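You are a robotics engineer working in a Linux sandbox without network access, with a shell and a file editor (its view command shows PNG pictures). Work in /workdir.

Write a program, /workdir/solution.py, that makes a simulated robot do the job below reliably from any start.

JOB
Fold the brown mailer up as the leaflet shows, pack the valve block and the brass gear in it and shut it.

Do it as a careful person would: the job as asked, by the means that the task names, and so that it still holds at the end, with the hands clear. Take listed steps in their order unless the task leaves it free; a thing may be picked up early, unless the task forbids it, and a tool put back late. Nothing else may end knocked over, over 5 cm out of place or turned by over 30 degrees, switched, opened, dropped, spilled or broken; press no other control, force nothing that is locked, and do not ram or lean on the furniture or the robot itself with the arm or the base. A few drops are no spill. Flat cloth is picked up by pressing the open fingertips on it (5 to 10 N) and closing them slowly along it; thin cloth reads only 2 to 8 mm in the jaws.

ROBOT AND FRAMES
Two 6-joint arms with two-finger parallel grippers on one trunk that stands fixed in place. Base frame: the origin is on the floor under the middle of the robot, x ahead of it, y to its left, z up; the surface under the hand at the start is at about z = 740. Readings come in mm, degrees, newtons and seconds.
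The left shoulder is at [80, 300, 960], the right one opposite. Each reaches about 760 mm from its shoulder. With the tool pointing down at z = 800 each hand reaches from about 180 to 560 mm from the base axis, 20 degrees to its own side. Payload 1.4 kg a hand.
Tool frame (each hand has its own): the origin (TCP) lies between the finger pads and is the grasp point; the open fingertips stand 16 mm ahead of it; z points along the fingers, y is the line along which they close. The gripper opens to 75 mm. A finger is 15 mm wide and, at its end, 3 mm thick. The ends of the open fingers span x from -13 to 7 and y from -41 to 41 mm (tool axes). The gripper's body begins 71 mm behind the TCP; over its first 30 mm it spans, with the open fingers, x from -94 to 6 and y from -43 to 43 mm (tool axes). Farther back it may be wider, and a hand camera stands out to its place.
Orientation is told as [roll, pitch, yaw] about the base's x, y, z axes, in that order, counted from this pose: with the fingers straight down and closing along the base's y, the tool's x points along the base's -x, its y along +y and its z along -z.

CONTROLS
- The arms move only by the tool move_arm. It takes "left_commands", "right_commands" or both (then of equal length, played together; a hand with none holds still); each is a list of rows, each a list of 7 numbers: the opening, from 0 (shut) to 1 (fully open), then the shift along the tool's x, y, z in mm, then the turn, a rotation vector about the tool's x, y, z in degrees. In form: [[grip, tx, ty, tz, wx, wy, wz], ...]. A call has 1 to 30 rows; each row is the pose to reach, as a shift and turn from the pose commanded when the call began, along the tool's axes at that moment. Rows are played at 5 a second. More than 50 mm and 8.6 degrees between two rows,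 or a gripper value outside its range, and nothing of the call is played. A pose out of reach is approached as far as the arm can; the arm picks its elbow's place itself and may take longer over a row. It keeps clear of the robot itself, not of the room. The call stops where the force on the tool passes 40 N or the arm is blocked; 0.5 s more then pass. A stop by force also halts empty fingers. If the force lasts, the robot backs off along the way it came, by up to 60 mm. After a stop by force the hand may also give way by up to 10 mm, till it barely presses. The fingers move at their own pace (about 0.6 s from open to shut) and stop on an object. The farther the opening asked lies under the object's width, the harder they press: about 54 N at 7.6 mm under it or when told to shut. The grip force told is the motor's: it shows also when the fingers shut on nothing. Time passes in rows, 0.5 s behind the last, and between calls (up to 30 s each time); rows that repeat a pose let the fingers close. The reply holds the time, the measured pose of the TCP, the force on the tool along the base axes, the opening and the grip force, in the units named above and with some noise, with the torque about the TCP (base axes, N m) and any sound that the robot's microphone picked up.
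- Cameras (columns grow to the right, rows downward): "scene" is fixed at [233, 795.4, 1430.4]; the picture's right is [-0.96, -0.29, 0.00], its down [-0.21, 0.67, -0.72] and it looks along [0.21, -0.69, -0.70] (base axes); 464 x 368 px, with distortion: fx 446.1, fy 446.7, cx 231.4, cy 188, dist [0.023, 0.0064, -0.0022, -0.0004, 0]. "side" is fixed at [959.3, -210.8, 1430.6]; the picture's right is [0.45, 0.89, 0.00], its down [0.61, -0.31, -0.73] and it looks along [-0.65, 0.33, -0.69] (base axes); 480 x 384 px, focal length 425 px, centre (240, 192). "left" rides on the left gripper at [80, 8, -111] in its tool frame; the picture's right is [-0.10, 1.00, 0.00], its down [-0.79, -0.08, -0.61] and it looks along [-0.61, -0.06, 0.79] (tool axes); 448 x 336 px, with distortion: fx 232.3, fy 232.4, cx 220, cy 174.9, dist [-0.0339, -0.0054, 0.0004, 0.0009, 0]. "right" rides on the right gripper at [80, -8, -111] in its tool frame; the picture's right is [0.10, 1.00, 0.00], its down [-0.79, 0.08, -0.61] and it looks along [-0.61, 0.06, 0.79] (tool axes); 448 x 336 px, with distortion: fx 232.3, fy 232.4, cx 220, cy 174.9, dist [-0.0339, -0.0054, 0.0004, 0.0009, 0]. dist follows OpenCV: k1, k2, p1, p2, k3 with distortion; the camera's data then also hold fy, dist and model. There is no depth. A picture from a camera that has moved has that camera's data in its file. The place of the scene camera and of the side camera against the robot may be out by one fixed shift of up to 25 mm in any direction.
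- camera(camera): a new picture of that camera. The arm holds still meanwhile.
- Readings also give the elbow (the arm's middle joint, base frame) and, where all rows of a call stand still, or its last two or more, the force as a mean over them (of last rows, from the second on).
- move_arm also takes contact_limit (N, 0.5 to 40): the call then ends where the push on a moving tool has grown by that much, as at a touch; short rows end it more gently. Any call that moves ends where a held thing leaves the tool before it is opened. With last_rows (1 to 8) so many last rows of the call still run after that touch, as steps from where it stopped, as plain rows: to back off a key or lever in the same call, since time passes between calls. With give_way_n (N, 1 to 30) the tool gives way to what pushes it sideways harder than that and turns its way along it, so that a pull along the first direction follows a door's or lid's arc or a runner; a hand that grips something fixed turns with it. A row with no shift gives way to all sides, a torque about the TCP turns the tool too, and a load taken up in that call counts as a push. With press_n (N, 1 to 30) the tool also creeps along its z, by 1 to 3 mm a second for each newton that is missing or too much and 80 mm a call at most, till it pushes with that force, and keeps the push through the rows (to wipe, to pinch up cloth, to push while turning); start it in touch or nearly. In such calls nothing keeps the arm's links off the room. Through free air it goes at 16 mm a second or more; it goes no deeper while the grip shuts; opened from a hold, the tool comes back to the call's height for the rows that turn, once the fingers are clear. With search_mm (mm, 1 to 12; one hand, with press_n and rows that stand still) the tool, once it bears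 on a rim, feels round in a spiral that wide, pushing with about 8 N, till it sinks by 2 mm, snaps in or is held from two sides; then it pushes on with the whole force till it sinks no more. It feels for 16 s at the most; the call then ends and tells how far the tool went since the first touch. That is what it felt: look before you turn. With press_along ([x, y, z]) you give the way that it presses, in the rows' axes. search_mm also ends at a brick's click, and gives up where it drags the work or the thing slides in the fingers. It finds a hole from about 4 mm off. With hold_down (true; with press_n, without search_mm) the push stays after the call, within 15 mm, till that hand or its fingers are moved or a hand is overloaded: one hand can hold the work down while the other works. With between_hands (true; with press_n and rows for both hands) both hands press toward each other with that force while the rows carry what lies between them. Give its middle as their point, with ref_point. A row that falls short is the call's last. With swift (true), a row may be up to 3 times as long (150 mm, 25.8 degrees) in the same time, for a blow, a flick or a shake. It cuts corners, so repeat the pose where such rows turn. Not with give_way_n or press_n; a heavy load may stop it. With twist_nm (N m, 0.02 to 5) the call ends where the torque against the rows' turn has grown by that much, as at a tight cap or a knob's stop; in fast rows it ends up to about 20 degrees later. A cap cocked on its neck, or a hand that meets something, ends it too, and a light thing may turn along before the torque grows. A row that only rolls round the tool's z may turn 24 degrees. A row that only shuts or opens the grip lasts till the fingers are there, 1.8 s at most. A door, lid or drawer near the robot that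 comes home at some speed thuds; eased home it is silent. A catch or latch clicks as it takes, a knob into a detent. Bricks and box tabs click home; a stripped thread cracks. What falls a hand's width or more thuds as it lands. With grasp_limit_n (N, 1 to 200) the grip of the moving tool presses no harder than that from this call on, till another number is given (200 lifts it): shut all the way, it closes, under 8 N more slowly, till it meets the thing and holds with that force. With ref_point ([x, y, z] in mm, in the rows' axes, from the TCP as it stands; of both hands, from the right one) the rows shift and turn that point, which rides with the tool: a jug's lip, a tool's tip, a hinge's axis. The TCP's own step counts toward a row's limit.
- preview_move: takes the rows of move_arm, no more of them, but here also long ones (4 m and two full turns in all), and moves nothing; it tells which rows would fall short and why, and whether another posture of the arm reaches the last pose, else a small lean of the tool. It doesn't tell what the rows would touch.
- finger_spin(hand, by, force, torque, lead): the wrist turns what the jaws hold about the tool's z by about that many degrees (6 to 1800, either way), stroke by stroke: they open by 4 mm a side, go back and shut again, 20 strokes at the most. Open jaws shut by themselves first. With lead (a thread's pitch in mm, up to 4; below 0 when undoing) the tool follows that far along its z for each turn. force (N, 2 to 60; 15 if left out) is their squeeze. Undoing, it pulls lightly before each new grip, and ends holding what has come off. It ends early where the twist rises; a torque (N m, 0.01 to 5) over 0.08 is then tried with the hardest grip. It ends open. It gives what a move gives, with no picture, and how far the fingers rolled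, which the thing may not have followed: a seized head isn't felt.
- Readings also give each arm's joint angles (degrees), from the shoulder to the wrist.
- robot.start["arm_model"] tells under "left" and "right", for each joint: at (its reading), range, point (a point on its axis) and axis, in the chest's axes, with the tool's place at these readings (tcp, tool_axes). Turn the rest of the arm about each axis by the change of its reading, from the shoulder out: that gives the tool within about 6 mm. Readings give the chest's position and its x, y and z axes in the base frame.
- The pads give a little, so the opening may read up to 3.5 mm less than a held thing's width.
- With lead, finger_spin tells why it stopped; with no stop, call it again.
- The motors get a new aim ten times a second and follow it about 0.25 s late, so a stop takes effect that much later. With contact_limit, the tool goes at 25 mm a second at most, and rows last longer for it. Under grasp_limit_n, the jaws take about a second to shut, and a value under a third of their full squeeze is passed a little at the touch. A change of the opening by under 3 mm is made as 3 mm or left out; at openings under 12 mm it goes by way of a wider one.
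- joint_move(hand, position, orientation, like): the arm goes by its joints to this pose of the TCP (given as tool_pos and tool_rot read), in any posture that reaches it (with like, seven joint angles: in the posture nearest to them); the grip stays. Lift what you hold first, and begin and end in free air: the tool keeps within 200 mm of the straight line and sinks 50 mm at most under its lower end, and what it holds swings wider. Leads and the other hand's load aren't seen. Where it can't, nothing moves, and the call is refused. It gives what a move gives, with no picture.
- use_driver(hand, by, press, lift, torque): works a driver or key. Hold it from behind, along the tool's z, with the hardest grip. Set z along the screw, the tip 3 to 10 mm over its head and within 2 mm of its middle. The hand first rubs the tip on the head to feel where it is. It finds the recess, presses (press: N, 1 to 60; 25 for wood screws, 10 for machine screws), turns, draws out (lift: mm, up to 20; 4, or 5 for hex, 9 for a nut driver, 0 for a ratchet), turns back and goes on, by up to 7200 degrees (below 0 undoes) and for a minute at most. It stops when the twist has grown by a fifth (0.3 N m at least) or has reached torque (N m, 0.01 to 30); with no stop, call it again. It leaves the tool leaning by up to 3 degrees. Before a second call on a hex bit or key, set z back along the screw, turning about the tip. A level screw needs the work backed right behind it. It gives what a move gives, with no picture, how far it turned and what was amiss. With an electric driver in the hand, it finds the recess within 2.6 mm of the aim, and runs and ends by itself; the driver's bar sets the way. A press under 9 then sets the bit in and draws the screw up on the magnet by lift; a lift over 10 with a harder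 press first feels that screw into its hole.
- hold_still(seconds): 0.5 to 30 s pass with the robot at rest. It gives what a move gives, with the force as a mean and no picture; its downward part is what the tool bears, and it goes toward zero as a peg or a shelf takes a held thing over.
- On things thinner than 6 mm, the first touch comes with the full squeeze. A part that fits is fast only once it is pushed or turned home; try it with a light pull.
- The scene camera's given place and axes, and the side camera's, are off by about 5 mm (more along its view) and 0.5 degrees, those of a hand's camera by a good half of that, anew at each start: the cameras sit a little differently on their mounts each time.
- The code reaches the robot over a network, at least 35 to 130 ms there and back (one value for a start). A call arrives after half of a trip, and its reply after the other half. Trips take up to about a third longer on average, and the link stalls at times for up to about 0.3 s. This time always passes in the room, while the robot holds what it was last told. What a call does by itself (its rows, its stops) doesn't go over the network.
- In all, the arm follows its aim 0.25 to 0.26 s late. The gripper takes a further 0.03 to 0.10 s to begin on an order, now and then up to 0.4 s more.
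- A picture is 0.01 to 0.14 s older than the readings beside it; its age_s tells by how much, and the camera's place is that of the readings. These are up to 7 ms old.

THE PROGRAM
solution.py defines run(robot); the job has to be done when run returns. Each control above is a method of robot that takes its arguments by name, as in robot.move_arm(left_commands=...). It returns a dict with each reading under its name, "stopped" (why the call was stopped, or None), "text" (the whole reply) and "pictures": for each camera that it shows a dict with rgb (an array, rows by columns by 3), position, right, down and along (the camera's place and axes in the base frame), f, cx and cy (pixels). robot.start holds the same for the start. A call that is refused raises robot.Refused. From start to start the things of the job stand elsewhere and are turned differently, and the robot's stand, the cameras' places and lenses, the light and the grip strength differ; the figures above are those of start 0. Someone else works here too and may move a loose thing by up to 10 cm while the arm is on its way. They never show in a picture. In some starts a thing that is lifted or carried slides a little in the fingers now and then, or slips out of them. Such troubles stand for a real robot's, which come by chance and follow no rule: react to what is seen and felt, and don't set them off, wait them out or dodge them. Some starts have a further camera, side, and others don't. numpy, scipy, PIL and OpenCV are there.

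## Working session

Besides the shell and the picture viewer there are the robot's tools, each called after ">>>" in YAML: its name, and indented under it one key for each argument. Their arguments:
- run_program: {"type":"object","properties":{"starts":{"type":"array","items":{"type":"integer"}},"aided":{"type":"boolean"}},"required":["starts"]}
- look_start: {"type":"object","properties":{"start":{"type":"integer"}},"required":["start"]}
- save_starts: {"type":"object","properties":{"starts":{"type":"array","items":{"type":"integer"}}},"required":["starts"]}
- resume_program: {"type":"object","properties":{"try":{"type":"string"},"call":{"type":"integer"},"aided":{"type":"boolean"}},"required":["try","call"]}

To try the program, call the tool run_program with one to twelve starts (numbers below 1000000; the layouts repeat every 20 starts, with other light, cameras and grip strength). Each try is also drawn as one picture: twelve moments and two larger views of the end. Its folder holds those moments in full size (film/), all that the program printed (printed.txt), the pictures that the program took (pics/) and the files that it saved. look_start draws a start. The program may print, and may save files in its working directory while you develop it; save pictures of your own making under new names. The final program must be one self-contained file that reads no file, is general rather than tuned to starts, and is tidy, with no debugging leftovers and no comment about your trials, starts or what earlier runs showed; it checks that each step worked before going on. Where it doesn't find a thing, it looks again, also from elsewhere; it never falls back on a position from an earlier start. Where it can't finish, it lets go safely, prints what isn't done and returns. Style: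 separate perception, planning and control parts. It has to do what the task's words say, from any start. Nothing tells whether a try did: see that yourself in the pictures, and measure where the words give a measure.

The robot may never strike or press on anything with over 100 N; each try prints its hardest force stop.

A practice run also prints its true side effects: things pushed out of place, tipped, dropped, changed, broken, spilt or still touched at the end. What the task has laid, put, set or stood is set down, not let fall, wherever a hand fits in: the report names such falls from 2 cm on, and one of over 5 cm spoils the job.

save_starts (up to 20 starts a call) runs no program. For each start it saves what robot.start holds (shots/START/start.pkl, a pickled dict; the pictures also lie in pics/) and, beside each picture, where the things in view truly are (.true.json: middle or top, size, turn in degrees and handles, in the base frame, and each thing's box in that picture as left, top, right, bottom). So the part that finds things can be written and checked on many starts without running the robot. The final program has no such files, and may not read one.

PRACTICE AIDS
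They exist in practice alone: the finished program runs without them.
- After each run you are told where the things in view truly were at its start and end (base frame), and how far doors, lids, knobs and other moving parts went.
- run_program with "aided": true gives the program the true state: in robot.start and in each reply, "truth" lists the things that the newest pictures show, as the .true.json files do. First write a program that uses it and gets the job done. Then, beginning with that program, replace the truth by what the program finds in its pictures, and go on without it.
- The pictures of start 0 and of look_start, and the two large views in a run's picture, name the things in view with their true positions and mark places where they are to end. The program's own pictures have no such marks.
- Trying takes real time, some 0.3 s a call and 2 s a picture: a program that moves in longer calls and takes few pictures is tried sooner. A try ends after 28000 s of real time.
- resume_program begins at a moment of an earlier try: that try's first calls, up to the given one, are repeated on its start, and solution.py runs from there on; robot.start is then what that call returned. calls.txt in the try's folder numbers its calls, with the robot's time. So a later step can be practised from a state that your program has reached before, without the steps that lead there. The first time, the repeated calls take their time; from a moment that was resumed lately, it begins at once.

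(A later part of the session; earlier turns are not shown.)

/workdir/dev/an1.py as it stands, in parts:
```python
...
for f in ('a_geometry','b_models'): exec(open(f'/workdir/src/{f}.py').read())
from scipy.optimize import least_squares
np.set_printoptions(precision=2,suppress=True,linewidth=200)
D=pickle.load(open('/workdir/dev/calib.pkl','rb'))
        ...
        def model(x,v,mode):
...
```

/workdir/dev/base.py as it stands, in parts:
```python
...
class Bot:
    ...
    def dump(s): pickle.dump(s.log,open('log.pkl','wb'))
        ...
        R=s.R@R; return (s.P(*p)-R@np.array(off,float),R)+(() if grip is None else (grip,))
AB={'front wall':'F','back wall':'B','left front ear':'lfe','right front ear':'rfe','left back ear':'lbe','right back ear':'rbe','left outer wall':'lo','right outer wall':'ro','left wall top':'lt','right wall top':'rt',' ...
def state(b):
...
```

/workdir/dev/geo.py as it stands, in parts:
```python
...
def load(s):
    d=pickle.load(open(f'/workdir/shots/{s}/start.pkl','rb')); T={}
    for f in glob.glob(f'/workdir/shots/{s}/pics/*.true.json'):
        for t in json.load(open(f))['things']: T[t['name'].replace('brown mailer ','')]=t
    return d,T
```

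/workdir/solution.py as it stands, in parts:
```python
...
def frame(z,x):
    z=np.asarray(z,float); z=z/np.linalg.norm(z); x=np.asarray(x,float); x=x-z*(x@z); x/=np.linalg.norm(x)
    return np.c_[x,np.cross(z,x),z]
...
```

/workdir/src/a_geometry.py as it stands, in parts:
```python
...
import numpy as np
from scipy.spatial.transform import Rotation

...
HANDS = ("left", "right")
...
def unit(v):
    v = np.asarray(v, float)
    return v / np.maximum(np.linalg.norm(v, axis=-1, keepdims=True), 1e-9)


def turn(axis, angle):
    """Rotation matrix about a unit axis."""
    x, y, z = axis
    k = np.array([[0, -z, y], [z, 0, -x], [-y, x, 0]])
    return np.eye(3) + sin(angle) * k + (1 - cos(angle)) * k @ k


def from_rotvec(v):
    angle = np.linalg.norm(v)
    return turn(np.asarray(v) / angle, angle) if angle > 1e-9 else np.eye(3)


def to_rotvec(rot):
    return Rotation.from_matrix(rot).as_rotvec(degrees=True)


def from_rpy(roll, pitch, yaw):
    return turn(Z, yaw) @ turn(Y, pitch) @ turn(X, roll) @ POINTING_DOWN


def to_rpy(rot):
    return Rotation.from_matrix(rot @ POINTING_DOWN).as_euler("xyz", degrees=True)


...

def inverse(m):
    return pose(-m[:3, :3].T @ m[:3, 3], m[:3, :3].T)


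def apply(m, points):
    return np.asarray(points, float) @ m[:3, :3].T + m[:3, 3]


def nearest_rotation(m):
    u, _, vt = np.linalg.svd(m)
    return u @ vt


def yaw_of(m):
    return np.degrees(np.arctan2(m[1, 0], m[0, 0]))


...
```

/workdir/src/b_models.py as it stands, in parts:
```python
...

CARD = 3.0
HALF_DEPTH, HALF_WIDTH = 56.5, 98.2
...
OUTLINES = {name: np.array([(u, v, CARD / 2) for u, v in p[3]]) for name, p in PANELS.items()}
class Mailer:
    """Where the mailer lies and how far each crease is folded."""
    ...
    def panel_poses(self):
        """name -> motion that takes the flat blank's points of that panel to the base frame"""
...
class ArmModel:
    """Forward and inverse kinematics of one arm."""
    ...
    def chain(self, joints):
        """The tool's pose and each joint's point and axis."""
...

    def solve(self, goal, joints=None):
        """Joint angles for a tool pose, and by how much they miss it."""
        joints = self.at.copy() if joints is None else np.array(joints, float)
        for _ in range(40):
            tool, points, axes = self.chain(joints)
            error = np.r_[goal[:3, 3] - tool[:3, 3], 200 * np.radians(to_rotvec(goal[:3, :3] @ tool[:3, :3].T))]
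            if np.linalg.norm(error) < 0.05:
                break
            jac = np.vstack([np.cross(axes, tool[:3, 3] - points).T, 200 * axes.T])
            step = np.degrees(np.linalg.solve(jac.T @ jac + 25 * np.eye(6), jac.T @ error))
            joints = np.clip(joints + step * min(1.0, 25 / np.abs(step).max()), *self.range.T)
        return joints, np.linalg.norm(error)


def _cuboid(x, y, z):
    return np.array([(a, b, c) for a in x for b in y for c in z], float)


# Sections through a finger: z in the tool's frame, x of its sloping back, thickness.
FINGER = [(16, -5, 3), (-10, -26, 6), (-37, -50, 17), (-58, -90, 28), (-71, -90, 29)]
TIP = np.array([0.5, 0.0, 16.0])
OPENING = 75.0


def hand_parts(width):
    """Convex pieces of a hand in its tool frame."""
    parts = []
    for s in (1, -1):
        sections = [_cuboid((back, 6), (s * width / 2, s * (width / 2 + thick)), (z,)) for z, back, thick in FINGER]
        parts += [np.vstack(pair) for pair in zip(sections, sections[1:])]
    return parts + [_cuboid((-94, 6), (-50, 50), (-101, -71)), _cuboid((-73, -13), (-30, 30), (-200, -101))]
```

View /workdir/dev/t.png

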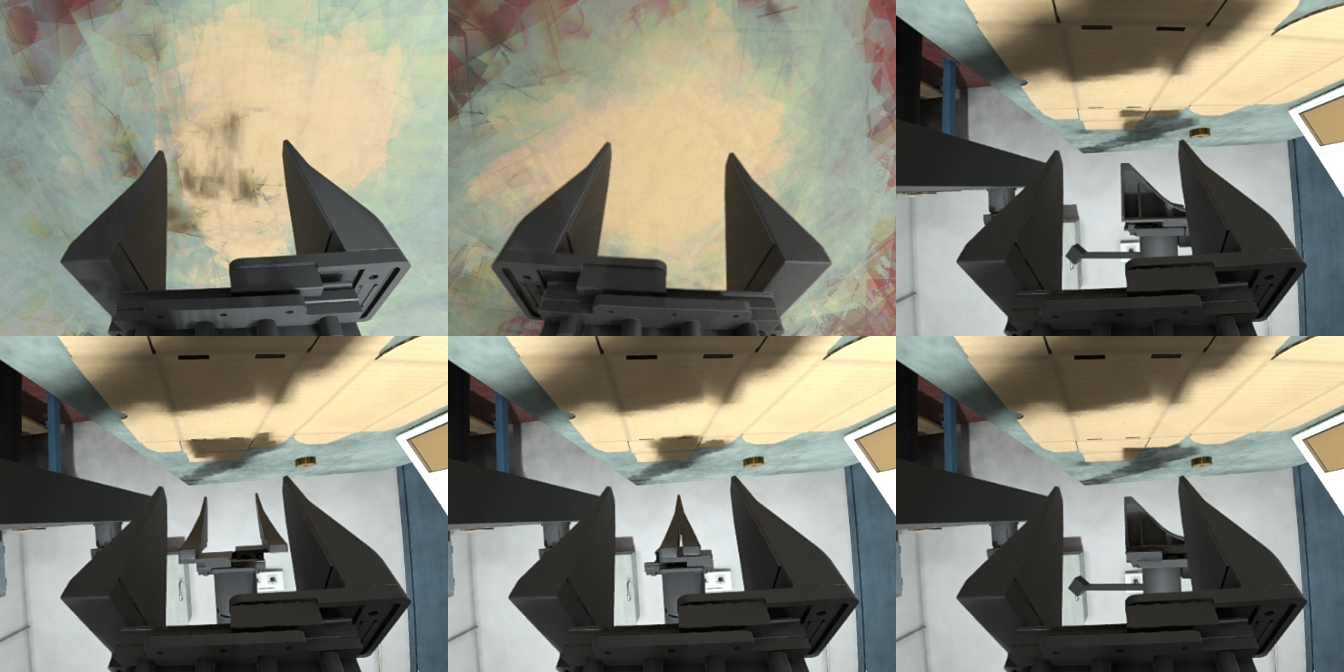

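```bash
cd /workdir && python3 - <<'EOF'
s=open('src/b_models.py').read()
i=s.index('def _cuboid')
s=s[:i]+'''class Calibration:
    """How an arm and its camera truly stand against what the motors read."""

    SPREAD = np.array([0.6, 0.5, 0.6, 0.8, 1.1, 1.0, 2.0, 2.0, 2.0, 0.3, 0.3, 0.3])
    SAG = np.array([0, 0, 0.004, 0.005, 0.002, 0])
    WEIGHT_AT = np.array([-30.0, 0, -110])

    def __init__(self, model, errors=np.zeros(12)):
        """errors: six joint offsets, then the camera's shift and turn on its mount"""
        self.model, self.errors = model, errors

    def correction(self, joints):
        """The motion from the tool's pose as read to its true pose."""
        tool, points, axes = self.model.chain(joints)
        levers = (np.cross(apply(tool, self.WEIGHT_AT) - points, -Z) * axes).sum(1)
        return self.model.chain(joints + self.errors[:6] + self.SAG * levers)[0] @ inverse(tool)

    def camera(self, joints, reported):
        return self.correction(joints) @ reported @ small_motion(self.errors[6:])


'''+s[i:]
s=s.replace("_cuboid((-94, 6), (-50, 50), (-101, -71))","_cuboid((-94, 6), (-50, 50), (-101, -62))")
s=s.replace("FINGER = [(16, -5, 3), (-10, -26, 6), (-37, -50, 17), (-58, -90, 28), (-71, -90, 29)]","FINGER = [(16, -5, 3), (-10, -26, 6), (-37, -50, 17), (-58, -90, 28), (-71, -90, 29)]")
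s=s.replace("OPENING = 75.0","OPENING = 75.0\nCAMERA_AT, CAMERA_ALONG = np.array([80.0, 0, -111]), np.array([-0.61, 0, 0.79])")
s=s.replace("CARD = 3.0","TABLE = 740.0\nCARD = 3.0")
open('src/b_models.py','w').write(s)
s=open('src/a_geometry.py').read()
s=s.replace('''def inverse(m):''','''def small_motion(x):
    """A pose from a shift and a rotation vector."""
    return pose(x[:3], from_rotvec(x[3:]))


def motion_vector(m):
    return np.r_[m[:3, 3], to_rotvec(m[:3, :3])]


def on_table(x, y, yaw, height):
    return pose((x, y, height), turn(Z, yaw))


def between(a, b, share):
    """The pose that lies a share of the way from a to b."""
    spin = to_rotvec(a[:3, :3].T @ b[:3, :3])
    return pose(a[:3, 3] + share * (b[:3, 3] - a[:3, 3]), a[:3, :3] @ from_rotvec(share * spin))


def inverse(m):''')
s=s.replace("from scipy.spatial.transform import Rotation","from scipy.optimize import least_squares\nfrom scipy.spatial.transform import Rotation")
open('src/a_geometry.py','w').write(s)
EOF
cat > src/c_perception.py <<'EOF'
# ======================================================================
# Perception
# ======================================================================


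class View:
    """A picture, where its camera stood, and which of its pixels the robot hides."""

    def __init__(self, picture, hand=None, joints=None):
        self.hand, self.joints = hand, joints
        self.rgb = picture["rgb"]
        axes = np.c_[picture["right"], picture["down"], picture["along"]]
        self.reported = self.pose = pose(picture["position"], nearest_rotation(axes))
        self.focal = np.array([picture["f"], picture.get("fy", picture["f"])])
        self.centre = np.array([picture["cx"], picture["cy"]])
        self.dist = np.array(picture.get("dist", np.zeros(5)), float)
        logs = np.log(self.rgb.astype(np.float32) + 10)
        self.warmth = logs[..., 0] - (logs[..., 1] + logs[..., 2]) / 2
        self.light = logs.mean(2)
        self.hidden = np.zeros(self.light.shape, np.uint8)

    def project(self, points, at=None):
        """Pixels and depths of points of the base frame."""
        local = apply(inverse(self.pose if at is None else at), points)
        depth = local[..., 2]
        x, y = np.moveaxis(local[..., :2] / np.maximum(depth, 1.0)[..., None], -1, 0)
        k1, k2, p1, p2, k3 = self.dist
        r = np.minimum(x * x + y * y, 2.5)
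        gain = 1 + r * (k1 + r * (k2 + r * k3))
        bent = np.stack([x * gain + 2 * p1 * x * y + p2 * (r + 2 * x * x),
                         y * gain + 2 * p2 * x * y + p1 * (r + 2 * y * y)], -1)
        return bent * self.focal + self.centre, depth

    def hide(self, parts, margin):
        """Marks the pixels that these convex bodies cover."""
        covered = np.zeros_like(self.hidden)
        for part in parts:
            pixels, depth = self.project(part)
            if (depth > 5).sum() >= 3:
                hull = cv2.convexHull(np.clip(pixels[depth > 5], -3000, 3000).astype(np.int32))
                cv2.fillConvexPoly(covered, hull, 1)
        self.hidden |= cv2.dilate(covered, np.ones((2 * margin + 1,) * 2, np.uint8))

    def sample(self, image, pixels):
        """Values of an image at pixels, and whether these can be seen."""
        maps = np.clip(pixels, -99, 9999).astype(np.float32).reshape(-1, pixels.shape[-2], 2)
        values = cv2.remap(image, maps, None, cv2.INTER_LINEAR, borderMode=cv2.BORDER_REPLICATE)
        seen = cv2.remap(self.hidden, maps, None, cv2.INTER_NEAREST, borderValue=1) == 0
        return values.reshape(pixels.shape[:-1] + image.shape[2:]), seen.reshape(pixels.shape[:-1])


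def _edge_samples(step=4.0):
    """Points along the panels' borders: panel, point and outward direction in the flat blank."""
    panels, points, outward = [], [], []
    for index, outline in enumerate(OUTLINES.values()):
        following = np.roll(outline, -1, 0)
        normal = np.sign(np.cross(outline, following).sum(0)[2]) * Z
        for a, b in zip(outline, following):
            count = int(np.linalg.norm(b - a) // step)
            panels += [index] * count
            points += [a + (b - a) * (k + 0.5) / count for k in range(count)]
            outward += [np.cross(unit(b - a), normal)] * count
    return np.array(panels), np.array(points), np.array(outward)


def _within(outline, points):
    """Which points lie inside a polygon."""
    x, y = points[..., 0, None], points[..., 1, None]
    a, b = outline, np.roll(outline, -1, 0)
    crossing = a[:, 0] + (y - a[:, 1]) * (b[:, 0] - a[:, 0]) / (b[:, 1] - a[:, 1] + 1e-9)
    return (((a[:, 1] > y) != (b[:, 1] > y)) & (x < crossing)).sum(-1) % 2 == 1


EDGE_PANEL, EDGE_POINT, EDGE_OUTWARD = _edge_samples()
ON_RIM_OF_BLANK = ~np.any([_within(outline, EDGE_POINT + reach * EDGE_OUTWARD)
                           for outline in OUTLINES.values() for reach in (2, 5, 8)], 0)


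def find_steps(view, image, pixels, normals, reach, least):
    """How far along each normal the image drops most steeply, and where it does so clearly."""
    steps = np.arange(-reach - 3, reach + 3.01, 0.5)
    line = pixels[:, None] + steps[:, None] * normals[:, None]
    across = normals[:, None, ::-1] * (1, -1)
    profiles, seen = view.sample(image, np.array([line + k * across for k in (-1.5, 0, 1.5)]))
    drop = cv2.filter2D(profiles.mean(0), -1, np.array([[1, 1, 1, 1, 0.7, 0, -0.7, -1, -1, -1, -1]]) / 4.7)
    usable = cv2.erode(seen[1].astype(np.uint8), np.ones((1, 11), np.uint8)) > 0
    drop[~usable | (np.abs(steps) > reach)] = 0
    best = np.clip(np.argmax(drop * np.exp(-0.35 * (steps / reach) ** 2), 1), 1, len(steps) - 2)
    before, peak, after = (drop[np.arange(len(best)), best + k] for k in (-1, 0, 1))
    offsets = steps[best] + 0.5 * np.clip(0.5 * (before - after) / (before - 2 * peak + after - 1e-9), -1, 1)
    return offsets, (peak > least) & (before > 0) & (after > 0)


class Sighting:
    """The pose of a hand's camera against the flat blank, fitted to the blank's outline."""

    def __init__(self, view, frame, place):
        """place: numbers the spots where the blank has lain"""
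        self.view, self.place = view, place
        points = apply(frame, EDGE_POINT[ON_RIM_OF_BLANK])
        outward = EDGE_OUTWARD[ON_RIM_OF_BLANK] @ frame[:3, :3].T
        camera = view.pose
        for reach in (40, 30, 20, 12, 8, 5, 4, 4):
            pixels, depth = view.project(points, camera)
            along = unit(view.project(points + np.cross(Z, outward), camera)[0] - pixels)
            normals = along[:, ::-1] * (1, -1)
            normals *= np.sign(((view.project(points + outward, camera)[0] - pixels) * normals).sum(1))[:, None]
            thickness = np.abs(((view.project(points + Z * CARD / 2, camera)[0] - pixels) * normals).sum(1))
            offsets, found = find_steps(view, view.warmth, pixels, normals, reach, 0.12)
            found &= depth > 30
            targets = pixels + normals * (offsets - thickness)[:, None]

            def misses(x):
                moved = view.project(points[found], camera @ small_motion(x))[0]
                return ((moved - targets[found]) * normals[found]).sum(1)

            for _ in range(4):
                miss = misses(np.zeros(6))
                jac = np.array([(misses(0.01 * e) - miss) / 0.01 for e in np.eye(6)]).T
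                weighted = jac.T / (1 + (6 * miss / reach) ** 2)
                information = weighted @ jac + np.diag([1, 1, 1, 10, 10, 10]) * reach ** 2 / 500
                camera = camera @ small_motion(-np.linalg.solve(information, weighted @ miss))
        self.camera = inverse(frame) @ camera
        self.support = int((np.abs(miss) < 1).sum())
        self.good = self.support > 70 and self.support > 0.7 * len(miss)
        spread = np.linalg.inv(information) + np.diag([0.5, 0.5, 0.5, 0.15, 0.15, 0.15]) ** 2
        self.weight = np.linalg.cholesky(np.linalg.inv(spread)).T


def calibrate(calibrations, frames, sightings):
    """Both arms' calibrations and the blank's frames that agree best with the sightings."""
    def unpack(x):
        fitted = {hand: Calibration(calibrations[hand].model, x[12 * k:12 * k + 12]) for k, hand in enumerate(HANDS)}
        return fitted, [on_table(*spot, TABLE) for spot in x[24:].reshape(-1, 3)]

    known = {}

    def camera(calibration, view):
        key = id(view), calibration.errors.tobytes()
        if key not in known:
            known[key] = calibration.camera(view.joints, view.reported)
        return known[key]

    def misses(x):
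        fitted, spots = unpack(x)
        rows = [s.weight @ motion_vector(inverse(spots[s.place] @ s.camera) @ camera(fitted[s.view.hand], s.view))
                for s in sightings]
        return np.concatenate(rows + [x[:24] / np.tile(Calibration.SPREAD, 2), (x - start)[24:] / 100])

    start = np.concatenate([calibrations[hand].errors for hand in HANDS] + [(*f[:2, 3], yaw_of(f)) for f in frames])
    return unpack(least_squares(misses, start, loss="soft_l1", f_scale=2.5, max_nfev=10).x)


EOF
cat > src/e_control.py <<'EOF'
# ======================================================================
# Control
# ======================================================================


class Trouble(Exception):
    """A step did not go as planned."""


class Hand:
    """One arm: what it last read and what it was last told."""

    def __init__(self, name, start):
        self.name = name
        self.model = ArmModel(start["arm_model"][name], np.array(start["chest position"]))
        self.calibration = Calibration(self.model)
        self.read(start)
        self.command, self.opening = self.reading, min(self.width, OPENING)
        self.trim = np.zeros(3)

    def read(self, reply):
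        self.reading = pose(reply[f"{self.name}_tool_pos"], from_rpy(*reply[f"{self.name}_tool_rot"]))
        self.joints = np.array(reply[f"{self.name}_joint angles"])[ArmModel.JOINTS]
        self.width = reply[f"{self.name}_gripper_width"]
        self.squeeze = reply[f"{self.name}_gripper_force"]
        self.force = np.array(reply[f"{self.name}_ft_force"])

    @property
    def pose(self):
        """Where the tool truly is."""
        return self.calibration.correction(self.joints) @ self.reading

    @property
    def aim(self):
        """The true pose that the last command stands for."""
        joints = self.model.solve(self.command, self.joints)[0]
        return self.calibration.correction(joints) @ pose(-self.trim) @ self.command

    def commands_for(self, poses):
        joints, commands = self.joints, []
        for goal in poses:
            joints = self.model.solve(goal, joints)[0]
            commands.append(pose(self.trim) @ inverse(self.calibration.correction(joints)) @ goal)
        return commands


class Body:
    """Moves the hands through true poses and takes pictures."""

    def __init__(self, robot):
        self.robot = robot
        self.hands = {name: Hand(name, robot.start) for name in HANDS}
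        self.cameras = set(robot.start["pictures"])
        self.heard = []

    def __getitem__(self, name):
        return self.hands[name]

    def _take_in(self, reply):
        for hand in self.hands.values():
            hand.read(reply)
        self.heard += [str(value) for key, value in reply.items() if "sound" in key and value]

    def _rows(self, hand, path, step, spin):
        """A path of (pose, opening) cut into steps of a row each."""
        last, opening, rows = hand.aim, hand.opening, []
        for goal, new_opening in path:
            new_opening = opening if new_opening is None else new_opening
            change = motion_vector(inverse(last) @ goal)
            count = int(max(np.linalg.norm(change[:3]) / step, np.linalg.norm(change[3:]) / spin)) + 1
            rows += [(between(last, goal, k / count), opening + (new_opening - opening) * k / count)
                     for k in range(1, count + 1)]
            last, opening = goal, new_opening
        return list(zip(hand.commands_for([row[0] for row in rows]), [row[1] for row in rows]))

    def follow(self, paths, step=10.0, spin=6.0, **options):
        """Plays a path for each hand named; step and spin limit the mm and degrees of a row."""
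        rows = {name: self._rows(self[name], path, step, spin) for name, path in paths.items()}
        count = max(map(len, rows.values()))
        rows = {name: r + r[-1:] * (count - len(r)) for name, r in rows.items()}
        for first in range(0, count, 30):
            batch = {name: r[first:first + 30] for name, r in rows.items()}
            arguments = {f"{name}_commands": [
                [float(np.clip(opening / OPENING, 0, 1))] + motion_vector(inverse(self[name].command) @ goal).tolist()
                for goal, opening in r] for name, r in batch.items()}
            try:
                reply = self.robot.move_arm(**arguments, **options)
            except self.robot.Refused as refusal:
                raise Trouble(f"a move was refused: {refusal}")
            self._take_in(reply)
            reasons = [reply["stopped"]] + [f"{key}: {value}" for key, value in reply.items() if "out of reach" in key]
            reasons = [reason for reason in reasons if reason]
            for name, r in batch.items():
                self[name].command, self[name].opening = r[-1]
                if reasons:
                    self[name].command, self[name].trim = self[name].reading, np.zeros(3)
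            if reasons:
                raise Trouble(f"a move ended early: {reasons[0]}")

    def move(self, name, *path, **options):
        """One hand goes through poses, or (pose, opening) pairs."""
        self.follow({name: [item if isinstance(item, tuple) else (item, None) for item in path]}, **options)

    def grip(self, name, opening, **options):
        aim = self[name].aim
        self.follow({name: [(aim, opening)] * 3}, **options)

    def settle(self, name, tolerance=0.8):
        """In free air: trims the commands so that the tool is where it is meant to be."""
        hand, aim = self[name], self[name].aim
        for _ in range(3):
            error = apply(aim, TIP) - apply(hand.pose, TIP)
            if np.linalg.norm(error) < tolerance:
                break
            hand.trim = np.clip(hand.trim + 0.7 * error, -6, 6)
            self.move(name, aim)

    def jump(self, name, goal):
        """Through free air, by the joints."""
        hand = self[name]
        hand.trim = np.zeros(3)
        command = hand.commands_for([goal])[0]
        try:
            reply = self.robot.joint_move(hand=name, position=command[:3, 3].tolist(),
                                          orientation=to_rpy(command[:3, :3]).tolist())
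        except self.robot.Refused as refusal:
            raise Trouble(f"a move was refused: {refusal}")
        self._take_in(reply)
        hand.command = hand.reading if reply["stopped"] else command
        if reply["stopped"]:
            raise Trouble(f"a move ended early: {reply['stopped']}")

    def wait(self, seconds=0.5):
        self._take_in(self.robot.hold_still(seconds=seconds))

    def look(self, camera):
        picture = self.robot.camera(camera=camera)["pictures"][camera]
        if camera in HANDS:
            view = View(picture, camera, self[camera].joints)
            view.pose = self[camera].calibration.camera(view.joints, view.reported)
        else:
            view = View(picture)
        for name, hand in self.hands.items():
            parts = [apply(hand.pose, part) for part in hand_parts(hand.width)]
            view.hide(parts[:-1] if name == camera else parts + hand.model.links(hand.joints), 7)
        return view


EOF
python3 - <<'EOF'
s=open('/workdir/src/b_models.py').read()
s=s.replace('''    def solve(self, goal, joints=None):''','''    def links(self, joints):
        """Convex pieces that hold the arm's links and its camera."""
        tool, points, _ = self.chain(joints)
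        stick = [apply(tool, _cuboid((-20, 100), (-22, 22), (-140, -105)))]
        ball = 42 * np.vstack([np.eye(3), -np.eye(3), _cuboid(*[(-0.65, 0.65)] * 3)])
        return stick + [np.vstack([a + ball, b + ball]) for a, b in zip(points[1:], points[2:])]

    def solve(self, goal, joints=None):''')
open('/workdir/src/b_models.py','w').write(s)
EOF
cat > dev/build.sh <<'EOF'
#!/bin/bash
# dev/build.sh [experiment file] [state pickle]: builds solution.py
cd /workdir
cat src/[a-z]_*.py > solution.py
if [ -n "$1" ]; then
  cat dev/dbg.py >> solution.py
  if [ -n "$2" ]; then echo "STATE='$(base64 -w0 $2)'" >> solution.py; fi
  cat $1 >> solution.py
fi
python3 -c "import solution"
EOF
chmod +x dev/build.sh; grep -a -o "'[a-z_ ]*sound[a-z_ ]*'" -r runs/*/printed.txt | head -3; cat runs/013_start17/calls.txt | head -8 | cut -c1-200
```

```text
1 1.2 s move_arm
2 1.2 s camera
3 1.4 s camera
4 3.0 s joint_move
5 4.0 s hold_still
6 4.1 s camera
7 5.2 s joint_move
8 6.3 s hold_still
```

```bash
cd /workdir
cat > src/d_planning.py <<'EOF'
# ======================================================================
# Planning: tool poses for the left hand in the mailer's frame; the right hand mirrors them
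# ======================================================================

MIRROR = np.diag([1.0, -1.0, 1.0, 1.0])


def attitude(lean, swing=0.0, spin=0.0):
    """The hand leans outward by lean, that lean is swung toward the robot, and the hand spins about its fingers."""
    return turn(Z, swing) @ turn(X, -lean) @ from_rpy(0, 0, spin)


def fingertip_at(point, rot, opening=0.0, finger=1):
    """The (pose, opening) that puts the inner edge of one fingertip at a point."""
    return pose(np.array(point, float) - rot @ (TIP + finger * opening / 2 * Y), rot), opening


def placed(hand, frame, path):
    """A path planned for the left hand, for this hand in the base frame."""
    flip = np.eye(4) if hand == "left" else MIRROR
    return [(frame @ flip @ goal @ flip, opening) for goal, opening in path]


def raised(waypoint, shift):
    return pose(shift) @ waypoint[0], waypoint[1]


def looking_at(target, distance, rot):
    """The tool pose that aims the hand's camera at a point."""
    return pose(target - rot @ (CAMERA_AT + distance * CAMERA_ALONG), rot)


EOF
cat > dev/chk.py <<'EOF'
import sys,glob,pickle
sys.path.insert(0,'/workdir/dev')
for f in sorted(glob.glob('/workdir/src/[a-z]_*.py')): exec(open(f).read())
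from scipy.spatial import ConvexHull
np.set_printoptions(precision=1,suppress=True,linewidth=220)
_st=pickle.load(open('/workdir/shots/17/start.pkl','rb'))
ARMS={h:ArmModel(_st['arm_model'][h],np.array([0,0,960.])) for h in HANDS}
GRID={}
for n,o in OUTLINES.items():
    g=np.stack(np.meshgrid(np.arange(-120,290,2.5),np.arange(-232,233,2.5),[1.5]),-1).reshape(-1,3)
    GRID[n]=np.vstack([g[_within(o,g)],o,EDGE_POINT[EDGE_PANEL==list(OUTLINES).index(n)]])
def parts(w):
    return hand_parts(w)+[_cuboid((70,98),(-20,20),(-134,-106)),_cuboid((-20,80),(-12,12),(-128,-112))]
_H={}
def hulls(w):
    w=round(w)
    if w not in _H: _H[w]=[ConvexHull(p).equations for p in parts(w)]
    return _H[w]
def short(n): return ''.join(x[0] for x in n.split()) if ' ' in n else n
def clear(T,w,M,lim=6):
    out={}
    for n,P in M.panel_poses().items():
        q=apply(inverse(T)@P,GRID[n]); q=q[np.linalg.norm(q-[0,0,-70],axis=1)<175]
        if len(q):
            D=np.array([(q@e[:,:3].T+e[:,3]).max(1).min() for e in hulls(w)])-1.5
            if D.min()<lim: out[short(n)]=f"{D.min():.0f}@{'abcdABCDyWCS'[D.argmin()]}"
    return out
def report(hand,way,M,tag='',q=None):
    T,w=way; a=ARMS[hand]; q,e=a.solve(T,q); P=np.vstack([apply(T,p) for p in parts(w)])
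    far=apply(inverse(T),P)[:,2]<-20
    m=np.minimum(q-a.range[:,0],a.range[:,1]-q)
    pts=a.chain(q)[1]; low=P[P[:,2]<870]
    print(f"{tag:>8} miss={e:.0f} q={q.round().astype(int)} marg={m.min():.0f}(j{m.argmin()}) low={P[far,2].min()-740:.0f} xmin={low[:,0].min():.0f} xmax={P[:,0].max():.0f} wrist={pts[3].round().astype(int)}",' '.join(f'{k}:{v}' for k,v in clear(T,w,M).items()))
    return q
EOF
cat > dev/d1.py <<'EOF'
exec(open('/workdir/dev/chk.py').read())
for X0 in (300,400):
    F=on_table(X0,0,0,740)
    def wall(a,h,v,off): return (56.5+h*cos(a)+off*sin(a),v,1.5+h*sin(a)-off*cos(a))
    print('open',X0)
    for a,e,lean,sw,sp,v in ((0,30,58,35,0,108),(10,40,62,35,0,100),(20,40,68,35,0,88),(30,40,70,30,0,85),(45,40,72,20,10,85),(60,30,70,10,20,85)):
        p=wall(a,46,v,1.5); p=(p[0],p[1],max(p[2],3))
        report('left',placed('left',F,[fingertip_at(p,attitude(lean,sw,sp),75)])[0],Mailer(F,{'back':a,'left back ear':e}),str(a))
    print('closed')
    for a,e,lean,sw,sp in ((27,35,60,0,0),(40,35,66,-10,0),(55,25,68,-15,0),(70,20,66,-15,0),(90,15,60,-15,0),(110,15,50,-15,0),(130,15,45,-10,0),(150,15,40,0,0),(168,10,35,0,0)):
        report('left',placed('left',F,[fingertip_at(wall(a,48,78,7),attitude(lean,sw,sp),0)])[0],Mailer(F,{'back':a,'left back ear':e}),str(a))
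    print('holder')
    for a in (90,110,125,135):
        report('right',placed('right',F,[fingertip_at((-30,50,5),attitude(45,20,0),0)])[0],Mailer(F,{'back':a}),str(a))
EOF
python3 dev/d1.py
```

```text
open 300
       0 miss=0 q=[ 11  39 140 -48  54  63] marg=35(j2) low=17 xmin=255 xmax=472 wrist=[307 254 920] back:6@a lbe:-2@b
      10 miss=0 q=[ 11  41 141 -56  52  66] marg=32(j3) low=18 xmin=251 xmax=466 wrist=[298 254 911] back:1@a lbe:-0@a
      20 miss=0 q=[ 12  45 144 -70  50  71] marg=18(j3) low=18 xmin=244 xmax=457 wrist=[284 254 895] back:-3@a lbe:-4@b
      30 miss=0 q=[ 11  45 142 -68  44  68] marg=20(j3) low=22 xmin=245 xmax=458 wrist=[293 256 897] back:-3@a lbe:-5@b
      45 miss=0 q=[  8  45 136 -56  33  69] marg=31(j4) low=15 xmin=258 xmax=476 wrist=[321 265 899] back:-3@a lbe:-4@a
      60 miss=0 q=[  7  44 127 -29  26  62] marg=24(j4) low=12 xmin=280 xmax=491 wrist=[360 262 919] back:-3@a lid:-4@A lbe:-4@b lw:-11@C
closed
      27 miss=0 q=[  9  51 107   6  31  18] marg=29(j4) low=13 xmin=305 xmax=497 wrist=[427 239 919] back:-4@A lid:1@A lbe:-4@B lw:-8@C
      40 miss=0 q=[ 9 58 92 32 24 -2] marg=22(j4) low=13 xmin=320 xmax=513 wrist=[473 234 915] back:-4@A lid:3@A lbe:-4@A lw:-19@y
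      55 miss=0 q=[ 10  61  84  47  23 -14] marg=21(j4) low=20 xmin=323 xmax=516 wrist=[493 227 917] back:-2@A lid:5@A lbe:-1@A lw:-14@y
      70 miss=0 q=[ 10  57  90  44  24 -12] marg=22(j4) low=30 xmin=312 xmax=505 wrist=[479 225 931] back:-1@A lid:5@A lbe:0@A lw:-10@y
      90 miss=0 q=[12 50 98 38 30 -6] marg=28(j4) low=45 xmin=294 xmax=487 wrist=[454 218 954] back:-0@A lid:3@A lbe:4@a lw:4@A
     110 miss=0 q=[ 15  42 106  32  40   0] marg=38(j4) low=61 xmin=280 xmax=469 wrist=[426 201 980] back:0@a lid:5@A lbe:5@a
     130 miss=0 q=[ 17  36 116  21  45  10] marg=43(j4) low=63 xmin=252 xmax=445 wrist=[389 200 985] back:0@a lbe:6@a
     150 miss=0 q=[ 19  31 128   7  53  24] marg=47(j2) low=59 xmin=221 xmax=413 wrist=[344 202 983] back:1@a
     168 miss=0 q=[ 22  31 128   7  58  26] marg=47(j2) low=52 xmin=214 xmax=406 wrist=[338 189 979] back:2@a
holder
      90 miss=0 q=[ 29  32 154 -43  62  58] marg=21(j2) low=25 xmin=137 xmax=352 wrist=[ 229 -208  933] floor:-0@A rw:2@c
     110 miss=0 q=[ 29  32 154 -43  62  58] marg=21(j2) low=25 xmin=137 xmax=352 wrist=[ 229 -208  933] floor:-0@A lid:2@y rbe:0@c rw:-20@y
     125 miss=0 q=[ 29  32 154 -43  62  58] marg=21(j2) low=25 xmin=137 xmax=352 wrist=[ 229 -208  933] floor:-0@A back:6@c lid:-6@y rbe:-4@C rw:-21@y
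     135 miss=0 q=[ 29  32 154 -43  62  58] marg=21(j2) low=25 xmin=137 xmax=352 wrist=[ 229 -208  933] floor:-0@A back:5@c lid:-12@y rbe:-5@C rw:-21@y
open 400
       0 miss=0 q=[  8  48 113 -29  52  60] marg=50(j4) low=17 xmin=355 xmax=572 wrist=[408 252 921] back:6@a lbe:-2@b
      10 miss=0 q=[  8  49 116 -37  50  63] marg=48(j4) low=18 xmin=351 xmax=566 wrist=[398 251 912] back:1@a lbe:-0@a
      20 miss=0 q=[  9  51 119 -49  48  69] marg=39(j3) low=18 xmin=344 xmax=557 wrist=[385 250 896] back:-3@a lbe:-4@b
      30 miss=0 q=[  8  51 116 -47  42  66] marg=40(j4) low=22 xmin=345 xmax=558 wrist=[393 253 898] back:-3@a lbe:-5@b
      45 miss=0 q=[  6  54 109 -36  31  67] marg=29(j4) low=15 xmin=358 xmax=576 wrist=[422 263 901] back:-3@a lbe:-4@a
      60 miss=0 q=[ 6 55 97 -9 25 59] marg=23(j4) low=12 xmin=380 xmax=591 wrist=[462 261 921] back:-3@a lid:-4@A lbe:-4@b lw:-11@C
closed
      27 miss=0 q=[ 7 68 69 30 31 15] marg=29(j4) low=13 xmin=405 xmax=597 wrist=[531 238 920] back:-4@A lid:1@A lbe:-4@B lw:-8@C
      40 miss=0 q=[ 7 83 38 65 24 -7] marg=22(j4) low=13 xmin=420 xmax=613 wrist=[578 233 915] back:-4@A lid:3@A lbe:-4@A lw:-19@y
      55 miss=8 q=[  8  87  30  78  23 -17] marg=10(j3) low=20 xmin=423 xmax=616 wrist=[584 229 918] back:-2@A lid:5@A lbe:-1@A lw:-14@y
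      70 miss=0 q=[  8  85  30  79  25 -16] marg=9(j3) low=30 xmin=412 xmax=605 wrist=[584 225 930] back:-1@A lid:5@A lbe:0@A lw:-10@y
      90 miss=0 q=[  9  72  53  65  30 -11] marg=23(j3) low=45 xmin=394 xmax=587 wrist=[559 217 954] back:-0@A lid:3@A lbe:4@a lw:4@A
     110 miss=0 q=[12 61 67 55 40 -5] marg=33(j3) low=61 xmin=380 xmax=569 wrist=[530 200 980] back:0@a lid:5@A lbe:5@a
     130 miss=0 q=[13 53 83 41 45  5] marg=43(j4) low=63 xmin=352 xmax=545 wrist=[493 198 986] back:0@a lbe:6@a
     150 miss=0 q=[15 45 98 24 52 19] marg=50(j4) low=59 xmin=321 xmax=513 wrist=[448 199 984] back:1@a
     168 miss=0 q=[17 45 99 24 57 20] marg=55(j4) low=52 xmin=314 xmax=506 wrist=[442 187 980] back:2@a
holder
      90 miss=0 q=[ 20  39 131 -23  57  50] marg=44(j2) low=25 xmin=237 xmax=452 wrist=[ 330 -200  936] floor:-0@A rw:2@c
     110 miss=0 q=[ 20  39 131 -23  57  50] marg=44(j2) low=25 xmin=237 xmax=452 wrist=[ 330 -200  936] floor:-0@A lid:2@y rbe:0@c rw:-20@y
     125 miss=0 q=[ 20  39 131 -23  57  50] marg=44(j2) low=25 xmin=237 xmax=452 wrist=[ 330 -200  936] floor:-0@A back:6@c lid:-6@y rbe:-4@C rw:-21@y
     135 miss=0 q=[ 20  39 131 -23  57  50] marg=44(j2) low=25 xmin=237 xmax=452 wrist=[ 330 -200  936] floor:-0@A back:5@c lid:-12@y rbe:-5@C rw:-21@y
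```

```bash
cd /workdir && cat > dev/dbg.py <<'EOF'


# ---------------------------------------------------------------- development helpers
import pickle, base64, time, traceback
np.set_printoptions(precision=1, suppress=True, linewidth=200)
AB = {'front wall': 'front', 'back wall': 'back', 'lid': 'lid', 'tuck flap': 'tuck'}
for _h in HANDS:
    AB.update({f'{_h} front ear': f'{_h} front ear', f'{_h} back ear': f'{_h} back ear', f'{_h} outer wall': f'{_h} outer',
               f'{_h} wall top': f'{_h} rim', f'{_h} inner wall': f'{_h} inner', f'{_h} lid wing': f'{_h} wing'})
def short(n): return ''.join(x[0] for x in n.split()) if ' ' in n else n[0].upper()
class Spy:
    def __init__(s, robot, n=0):
        s.r = robot; s.start = robot.start; s.Refused = robot.Refused; s.n = n; s.T = {}; s.last = dict(robot.start); s.take(robot.start)
    def take(s, r):
        s.last.update(r)
        for t in r.get('truth', []): s.T[t['name'].replace('brown mailer ', '')] = t
    def __getattr__(s, name):
        def call(**kw):
            if name != 'preview_move' or True: s.n += 1
            r = getattr(s.r, name)(**kw); s.take(r)
            extra = {k: v for k, v in r.items() if not k.startswith(('left_', 'right_', 'chest', 'truth', 'pict', 'text', 'time', 'stopped', 'taken'))}
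            if extra or r.get('stopped'): print(f'#{s.n} EXTRA', str(extra)[:200], r.get('stopped'))
            return r
        return call
    def frame(s):
        m = s.T['brown mailer']; return on_table(*m['centre'][:2], m['yaw'] + 90, TABLE)
    def angles(s): return {v: s.T[k]['now'] for k, v in AB.items() if k in s.T}
    def state(s):
        m = s.T.get('brown mailer')
        if not m: return ''
        return f"{[round(x) for x in m['centre']]} y{m['yaw']+90:.0f} t{m['tilt']} " + ' '.join(f"{short(k)}={v:.0f}" for k, v in s.angles().items() if abs(v) >= .5)
def show(body, frame, h, tag='', finger=1):
    H = body[h]; tip = TIP + finger * SIDE[h] * H.opening / 2 * Y; I = inverse(frame)
    print(f"#{body.robot.n} {tag} {h[0]} tip={apply(I @ H.pose, tip)} err={apply(I @ H.pose, tip) - apply(I @ H.aim, tip)} F={H.force @ frame[:3, :3]} w={H.width:.0f}/{H.squeeze:.0f} | {body.robot.state()}")
def save(name, body, **more):
    spy = body.robot; body.robot = None
    pickle.dump(dict(body=body, n=spy.n, T=spy.T, **more), open(f'{name}.pkl', 'wb')); body.robot = spy
    print('SAVED', name, spy.n)
def restore(robot):
    import io
    class U(pickle.Unpickler):
        def find_class(s, m, n): return globals()[n] if n in ('Body', 'Hand', 'ArmModel', 'Calibration', 'Mailer', 'View', 'Sighting', 'Job', 'Thing') else super().find_class(m, n)
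    d = U(io.BytesIO(base64.b64decode(STATE))).load(); spy = Spy(robot, d['n']); spy.T = {**d['T'], **spy.T}; d['body'].robot = spy
    return d
EOF
cat > dev/x1.py <<'EOF'
PARK = pose((260, 430, 950), from_rpy(0, 0, 0))
def survey_poses(hand, frame):
    out = []
    for lean, swing, spin, dist, at in ((5, 0, 0, 260, (40, 30)), (45, 0, 0, 260, (60, 40)), (50, 10, -70, 240, (30, 40)), (25, -30, 80, 250, (30, 50)), (35, 60, -10, 250, (30, 40)), (5, 0, -110, 250, (40, 30))):
        out.append(looking_at(np.array([*at, 0.]), dist, attitude(lean, swing, spin)))
    return [p for p, _ in placed(hand, pose(frame[:3, 3]), [(p, None) for p in out])]
def run(robot):
    body = Body(Spy(robot)); spy = body.robot
    body.follow({h: placed(h, np.eye(4), [(PARK, OPENING)]) for h in HANDS}, step=40)
    body.look('scene'); F = spy.frame(); S = []
    for h in HANDS:
        for p in survey_poses(h, F):
            if p[2, 3] < 800: p[2, 3] = 800
            try: body.jump(h, p)
            except Trouble as e: print(str(e)[:100]); continue
            s = Sighting(body.look(h), F, 0); print(h, p[:3, 3], s.support, s.good)
            if s.good: S.append(s)
        body.jump(h, placed(h, np.eye(4), [(PARK, 0)])[0][0])
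    t = time.time(); cal, (F2,) = calibrate({h: body[h].calibration for h in HANDS}, [F], S); print('time', time.time() - t)
    for h in HANDS: body[h].calibration = cal[h]; print(np.round(cal[h].errors, 2).tolist())
    print(F[:3, 3], yaw_of(F), F2[:3, 3], yaw_of(F2))
    body.look('scene'); body.wait()
    save('s1', body, F=F2, F0=F)
EOF
dev/build.sh dev/x1.py
```

```text
(no output)
```

>>> run_program:
  starts: [17]
  aided: true

```text
start 17: the program crashed; ended at 25 s after 30 calls; force stops 0; side effects: none; picture: runs/014_start17/film.png
truly, at the start (base frame, mm): brown mailer middle [379.0, 4.0, 741.0], turned -98.0 degrees; valve block middle [484.0, 325.0, 748.0], turned -75.0 degrees; brown mailer inside top [383.0, 3.0, 743.0], turned -98.0 degrees; brass gear middle [558.0, -288.0, 748.0], turned 89.0 degrees; brown mailer right inner wall middle [351.0, -194.0, 741.0], turned to 0.0 degrees (shut 90.0, open 0.0); brown mailer left inner wall middle [406.0, 201.0, 741.0], turned to 0.0 degrees (shut 90.0, open 0.0); brown mailer right wall top middle [356.0, -160.0, 741.0], turned to 0.0 degrees (shut 90.0, open 0.0); brown mailer left wall top middle [402.0, 167.0, 741.0], turned to 0.0 degrees (shut 90.0, open 0.0); brown mailer right outer wall middle [360.0, -125.0, 741.0], turned to -0.0 degrees (shut 90.0, open 0.0); brown mailer right front ear middle [276.0, -103.0, 741.0], turned to -0.0 degrees (shut 90.0, open 0.0); brown mailer left front ear middle [310.0, 135.0, 741.0], turned to -0.0 degrees (shut 90.0, open 0.0)
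truly, at the end (base frame, mm): brown mailer middle [379.0, 4.0, 741.0], turned -98.0 degrees; valve block middle [484.0, 325.0, 748.0], turned -75.0 degrees; brown mailer inside top [383.0, 3.0, 743.0], turned -98.0 degrees; brass gear middle [558.0, -288.0, 748.0], turned 89.0 degrees; brown mailer right inner wall middle [351.0, -194.0, 741.0], turned to 0.0 degrees (shut 90.0, open 0.0); brown mailer left inner wall middle [406.0, 201.0, 741.0], turned to 0.0 degrees (shut 90.0, open 0.0); brown mailer right wall top middle [356.0, -160.0, 741.0], turned to 0.0 degrees (shut 90.0, open 0.0); brown mailer left wall top middle [402.0, 167.0, 741.0], turned to 0.0 degrees (shut 90.0, open 0.0); brown mailer left front ear middle [310.0, 135.0, 741.0], turned to -0.0 degrees (shut 90.0, open 0.0); brown mailer right outer wall middle [360.0, -125.0, 741.0], turned to -0.0 degrees (shut 90.0, open 0.0); brown mailer left outer wall middle [397.0, 132.0, 741.0], turned to -0.0 degrees (shut 90.0, open 0.0); brown mailer right front ear middle [276.0, -103.0, 741.0], turned to -0.0 degrees (shut 90.0, open 0.0); brown mailer right back ear middle [448.0, -127.0, 741.0], turned to 0.0 degrees (shut 90.0, open 0.0); brown mailer left back ear middle [481.0, 110.0, 741.0], turned to 0.0 degrees (shut 90.0, open 0.0)
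truly, parts that move: brown mailer right inner wall turns from 90 (shut) to 0 (open) degrees: 0 at the start, 0 to 0 on the way, 0 at the end; brown mailer left inner wall turns from 90 (shut) to 0 (open) degrees: 0 at the start, 0 to 0 on the way, 0 at the end; brown mailer right wall top turns from 90 (shut) to 0 (open) degrees: 0 at the start, 0 to 0 on the way, 0 at the end; brown mailer left wall top turns from 90 (shut) to 0 (open) degrees: 0 at the start, 0 to 0 on the way, 0 at the end; brown mailer right outer wall turns from 90 (shut) to 0 (open) degrees: -0 at the start, -0 to -0 on the way, -0 at the end; brown mailer right front ear turns from 90 (shut) to 0 (open) degrees: -0 at the start, -0 to -0 on the way, -0 at the end; brown mailer left front ear turns from 90 (shut) to 0 (open) degrees: -0 at the start, -0 to -0 on the way, -0 at the end; brown mailer left outer wall turns from 90 (shut) to 0 (open) degrees: -0 at the start, -0 to -0 on the way, -0 at the end
#1 EXTRA {"left joints allow a turn about the tool's z of": [90.0, -160.0], "right joints allow a turn about the tool's z of": [160.0, -90.0]} None
left [340.4  42.2 834. ] 105 True
left [360.4 110.8 806.8] 106 True
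left [369.2 138.9 800. ] 247 True
left [384.   35.9 848.6] 143 True
left [321.4  12.1 803.6] 168 True
left [443.8 109.4 820.2] 135 True
right [340.4 -34.2 834. ] 130 True
right [ 360.4 -102.8  806.8] 104 True
right [ 369.2 -130.9  800. ] 237 True
right [384.  -27.9 848.6] 141 True
right [321.4  -4.1 803.6] 139 True
right [ 443.8 -101.4  820.2] 108 True
time 0.4564852714538574
[0.33, -0.22, -0.35, 0.28, 0.83, -0.48, -2.1, -0.86, 3.82, -0.04, -0.3, -0.03]
[0.56, -0.33, 0.2, -0.97, 0.7, -0.69, -0.46, -2.17, -2.26, -0.3, 0.0, -0.07]
[379.   4. 740.] -8.0 [375.6   3.3 740. ] -8.078617316915917
Traceback (most recent call last):
  File "solution.py", line 663, in run
    save('s1', body, F=F2, F0=F)
    ~~~~^^^^^^^^^^^^^^^^^^^^^^^^
  File "solution.py", line 633, in save
    pickle.dump(dict(body=body, n=spy.n, T=spy.T, **more), open(f'{name}.pkl', 'wb')); body.robot = spy
    ~~~~~~~~~~~^^^^^^^^^^^^^^^^^^^^^^^^^^^^^^^^^^^^^^^^^^^^^^^^^^^^^^^^^^^^^^^^^^^^^^
_pickle.PicklingError: Can't pickle <class '<run_path>.Body'>: import of module '<run_path>' failed
```

```bash
cd /workdir && python3 - <<'EOF'
s=open('dev/dbg.py').read()
s=s.replace("""    spy = body.robot; body.robot = None
""","""    import sys, types
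    m = types.ModuleType('sol'); m.__dict__.update(globals()); sys.modules['sol'] = m
    for v in list(globals().values()):
        if isinstance(v, type) and v.__module__ == __name__: v.__module__ = 'sol'
    spy = body.robot; body.robot = None
""").replace("if n in ('Body', 'Hand', 'ArmModel', 'Calibration', 'Mailer', 'View', 'Sighting', 'Job', 'Thing') else","if m == 'sol' else")
s=s.replace("'stopped', 'taken'))}","'stopped', 'taken', 'left joints', 'right joints'))}")
open('dev/dbg.py','w').write(s)
s=open('dev/x1.py').read()
s+='''    F = F2
    P = lambda h, *w: placed(h, F, w)
    hold = fingertip_at((-20, 40, 3), attitude(35, 30, 0))
    body.jump('right', P('right', raised(hold, 50 * Z))[0][0]); body.grip('right', 0)
    body.move('right', *P('right', raised(hold, 6 * Z))); show(body, F, 'right', 'above')
    for d in (0, -4, -8, -12): body.move('right', *P('right', raised(hold, d * Z))); show(body, F, 'right', f'press {d}')
    R = attitude(10); u = 85
    tip = lambda v, z, R=R: fingertip_at((u, v, z), R, 75)
    body.jump('left', P('left', tip(154, 50))[0][0]); body.move('left', *P('left', tip(154, 8))); body.settle('left'); show(body, F, 'left', 'above')
    for z in (3, 0, -2): body.move('left', *P('left', tip(154, z))); show(body, F, 'left', f'z{z}')
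    for v in (146, 140, 133): body.move('left', *P('left', tip(v, -1))); show(body, F, 'left', f'v{v}')
    for a in (6, 12, 18, 24, 30, 36, 42, 48): body.move('left', *P('left', tip(95 + 38 * cos(a), 38 * sin(a)))); show(body, F, 'left', f'a{a}')
    body.move('left', *P('left', tip(160, 35))); show(body, F, 'left', 'off')
    body.look('scene'); body.wait()
    save('s2', body, F=F)
'''
open('dev/x1.py','w').write(s)
EOF
dev/build.sh dev/x1.py
```

```text
(no output)
```

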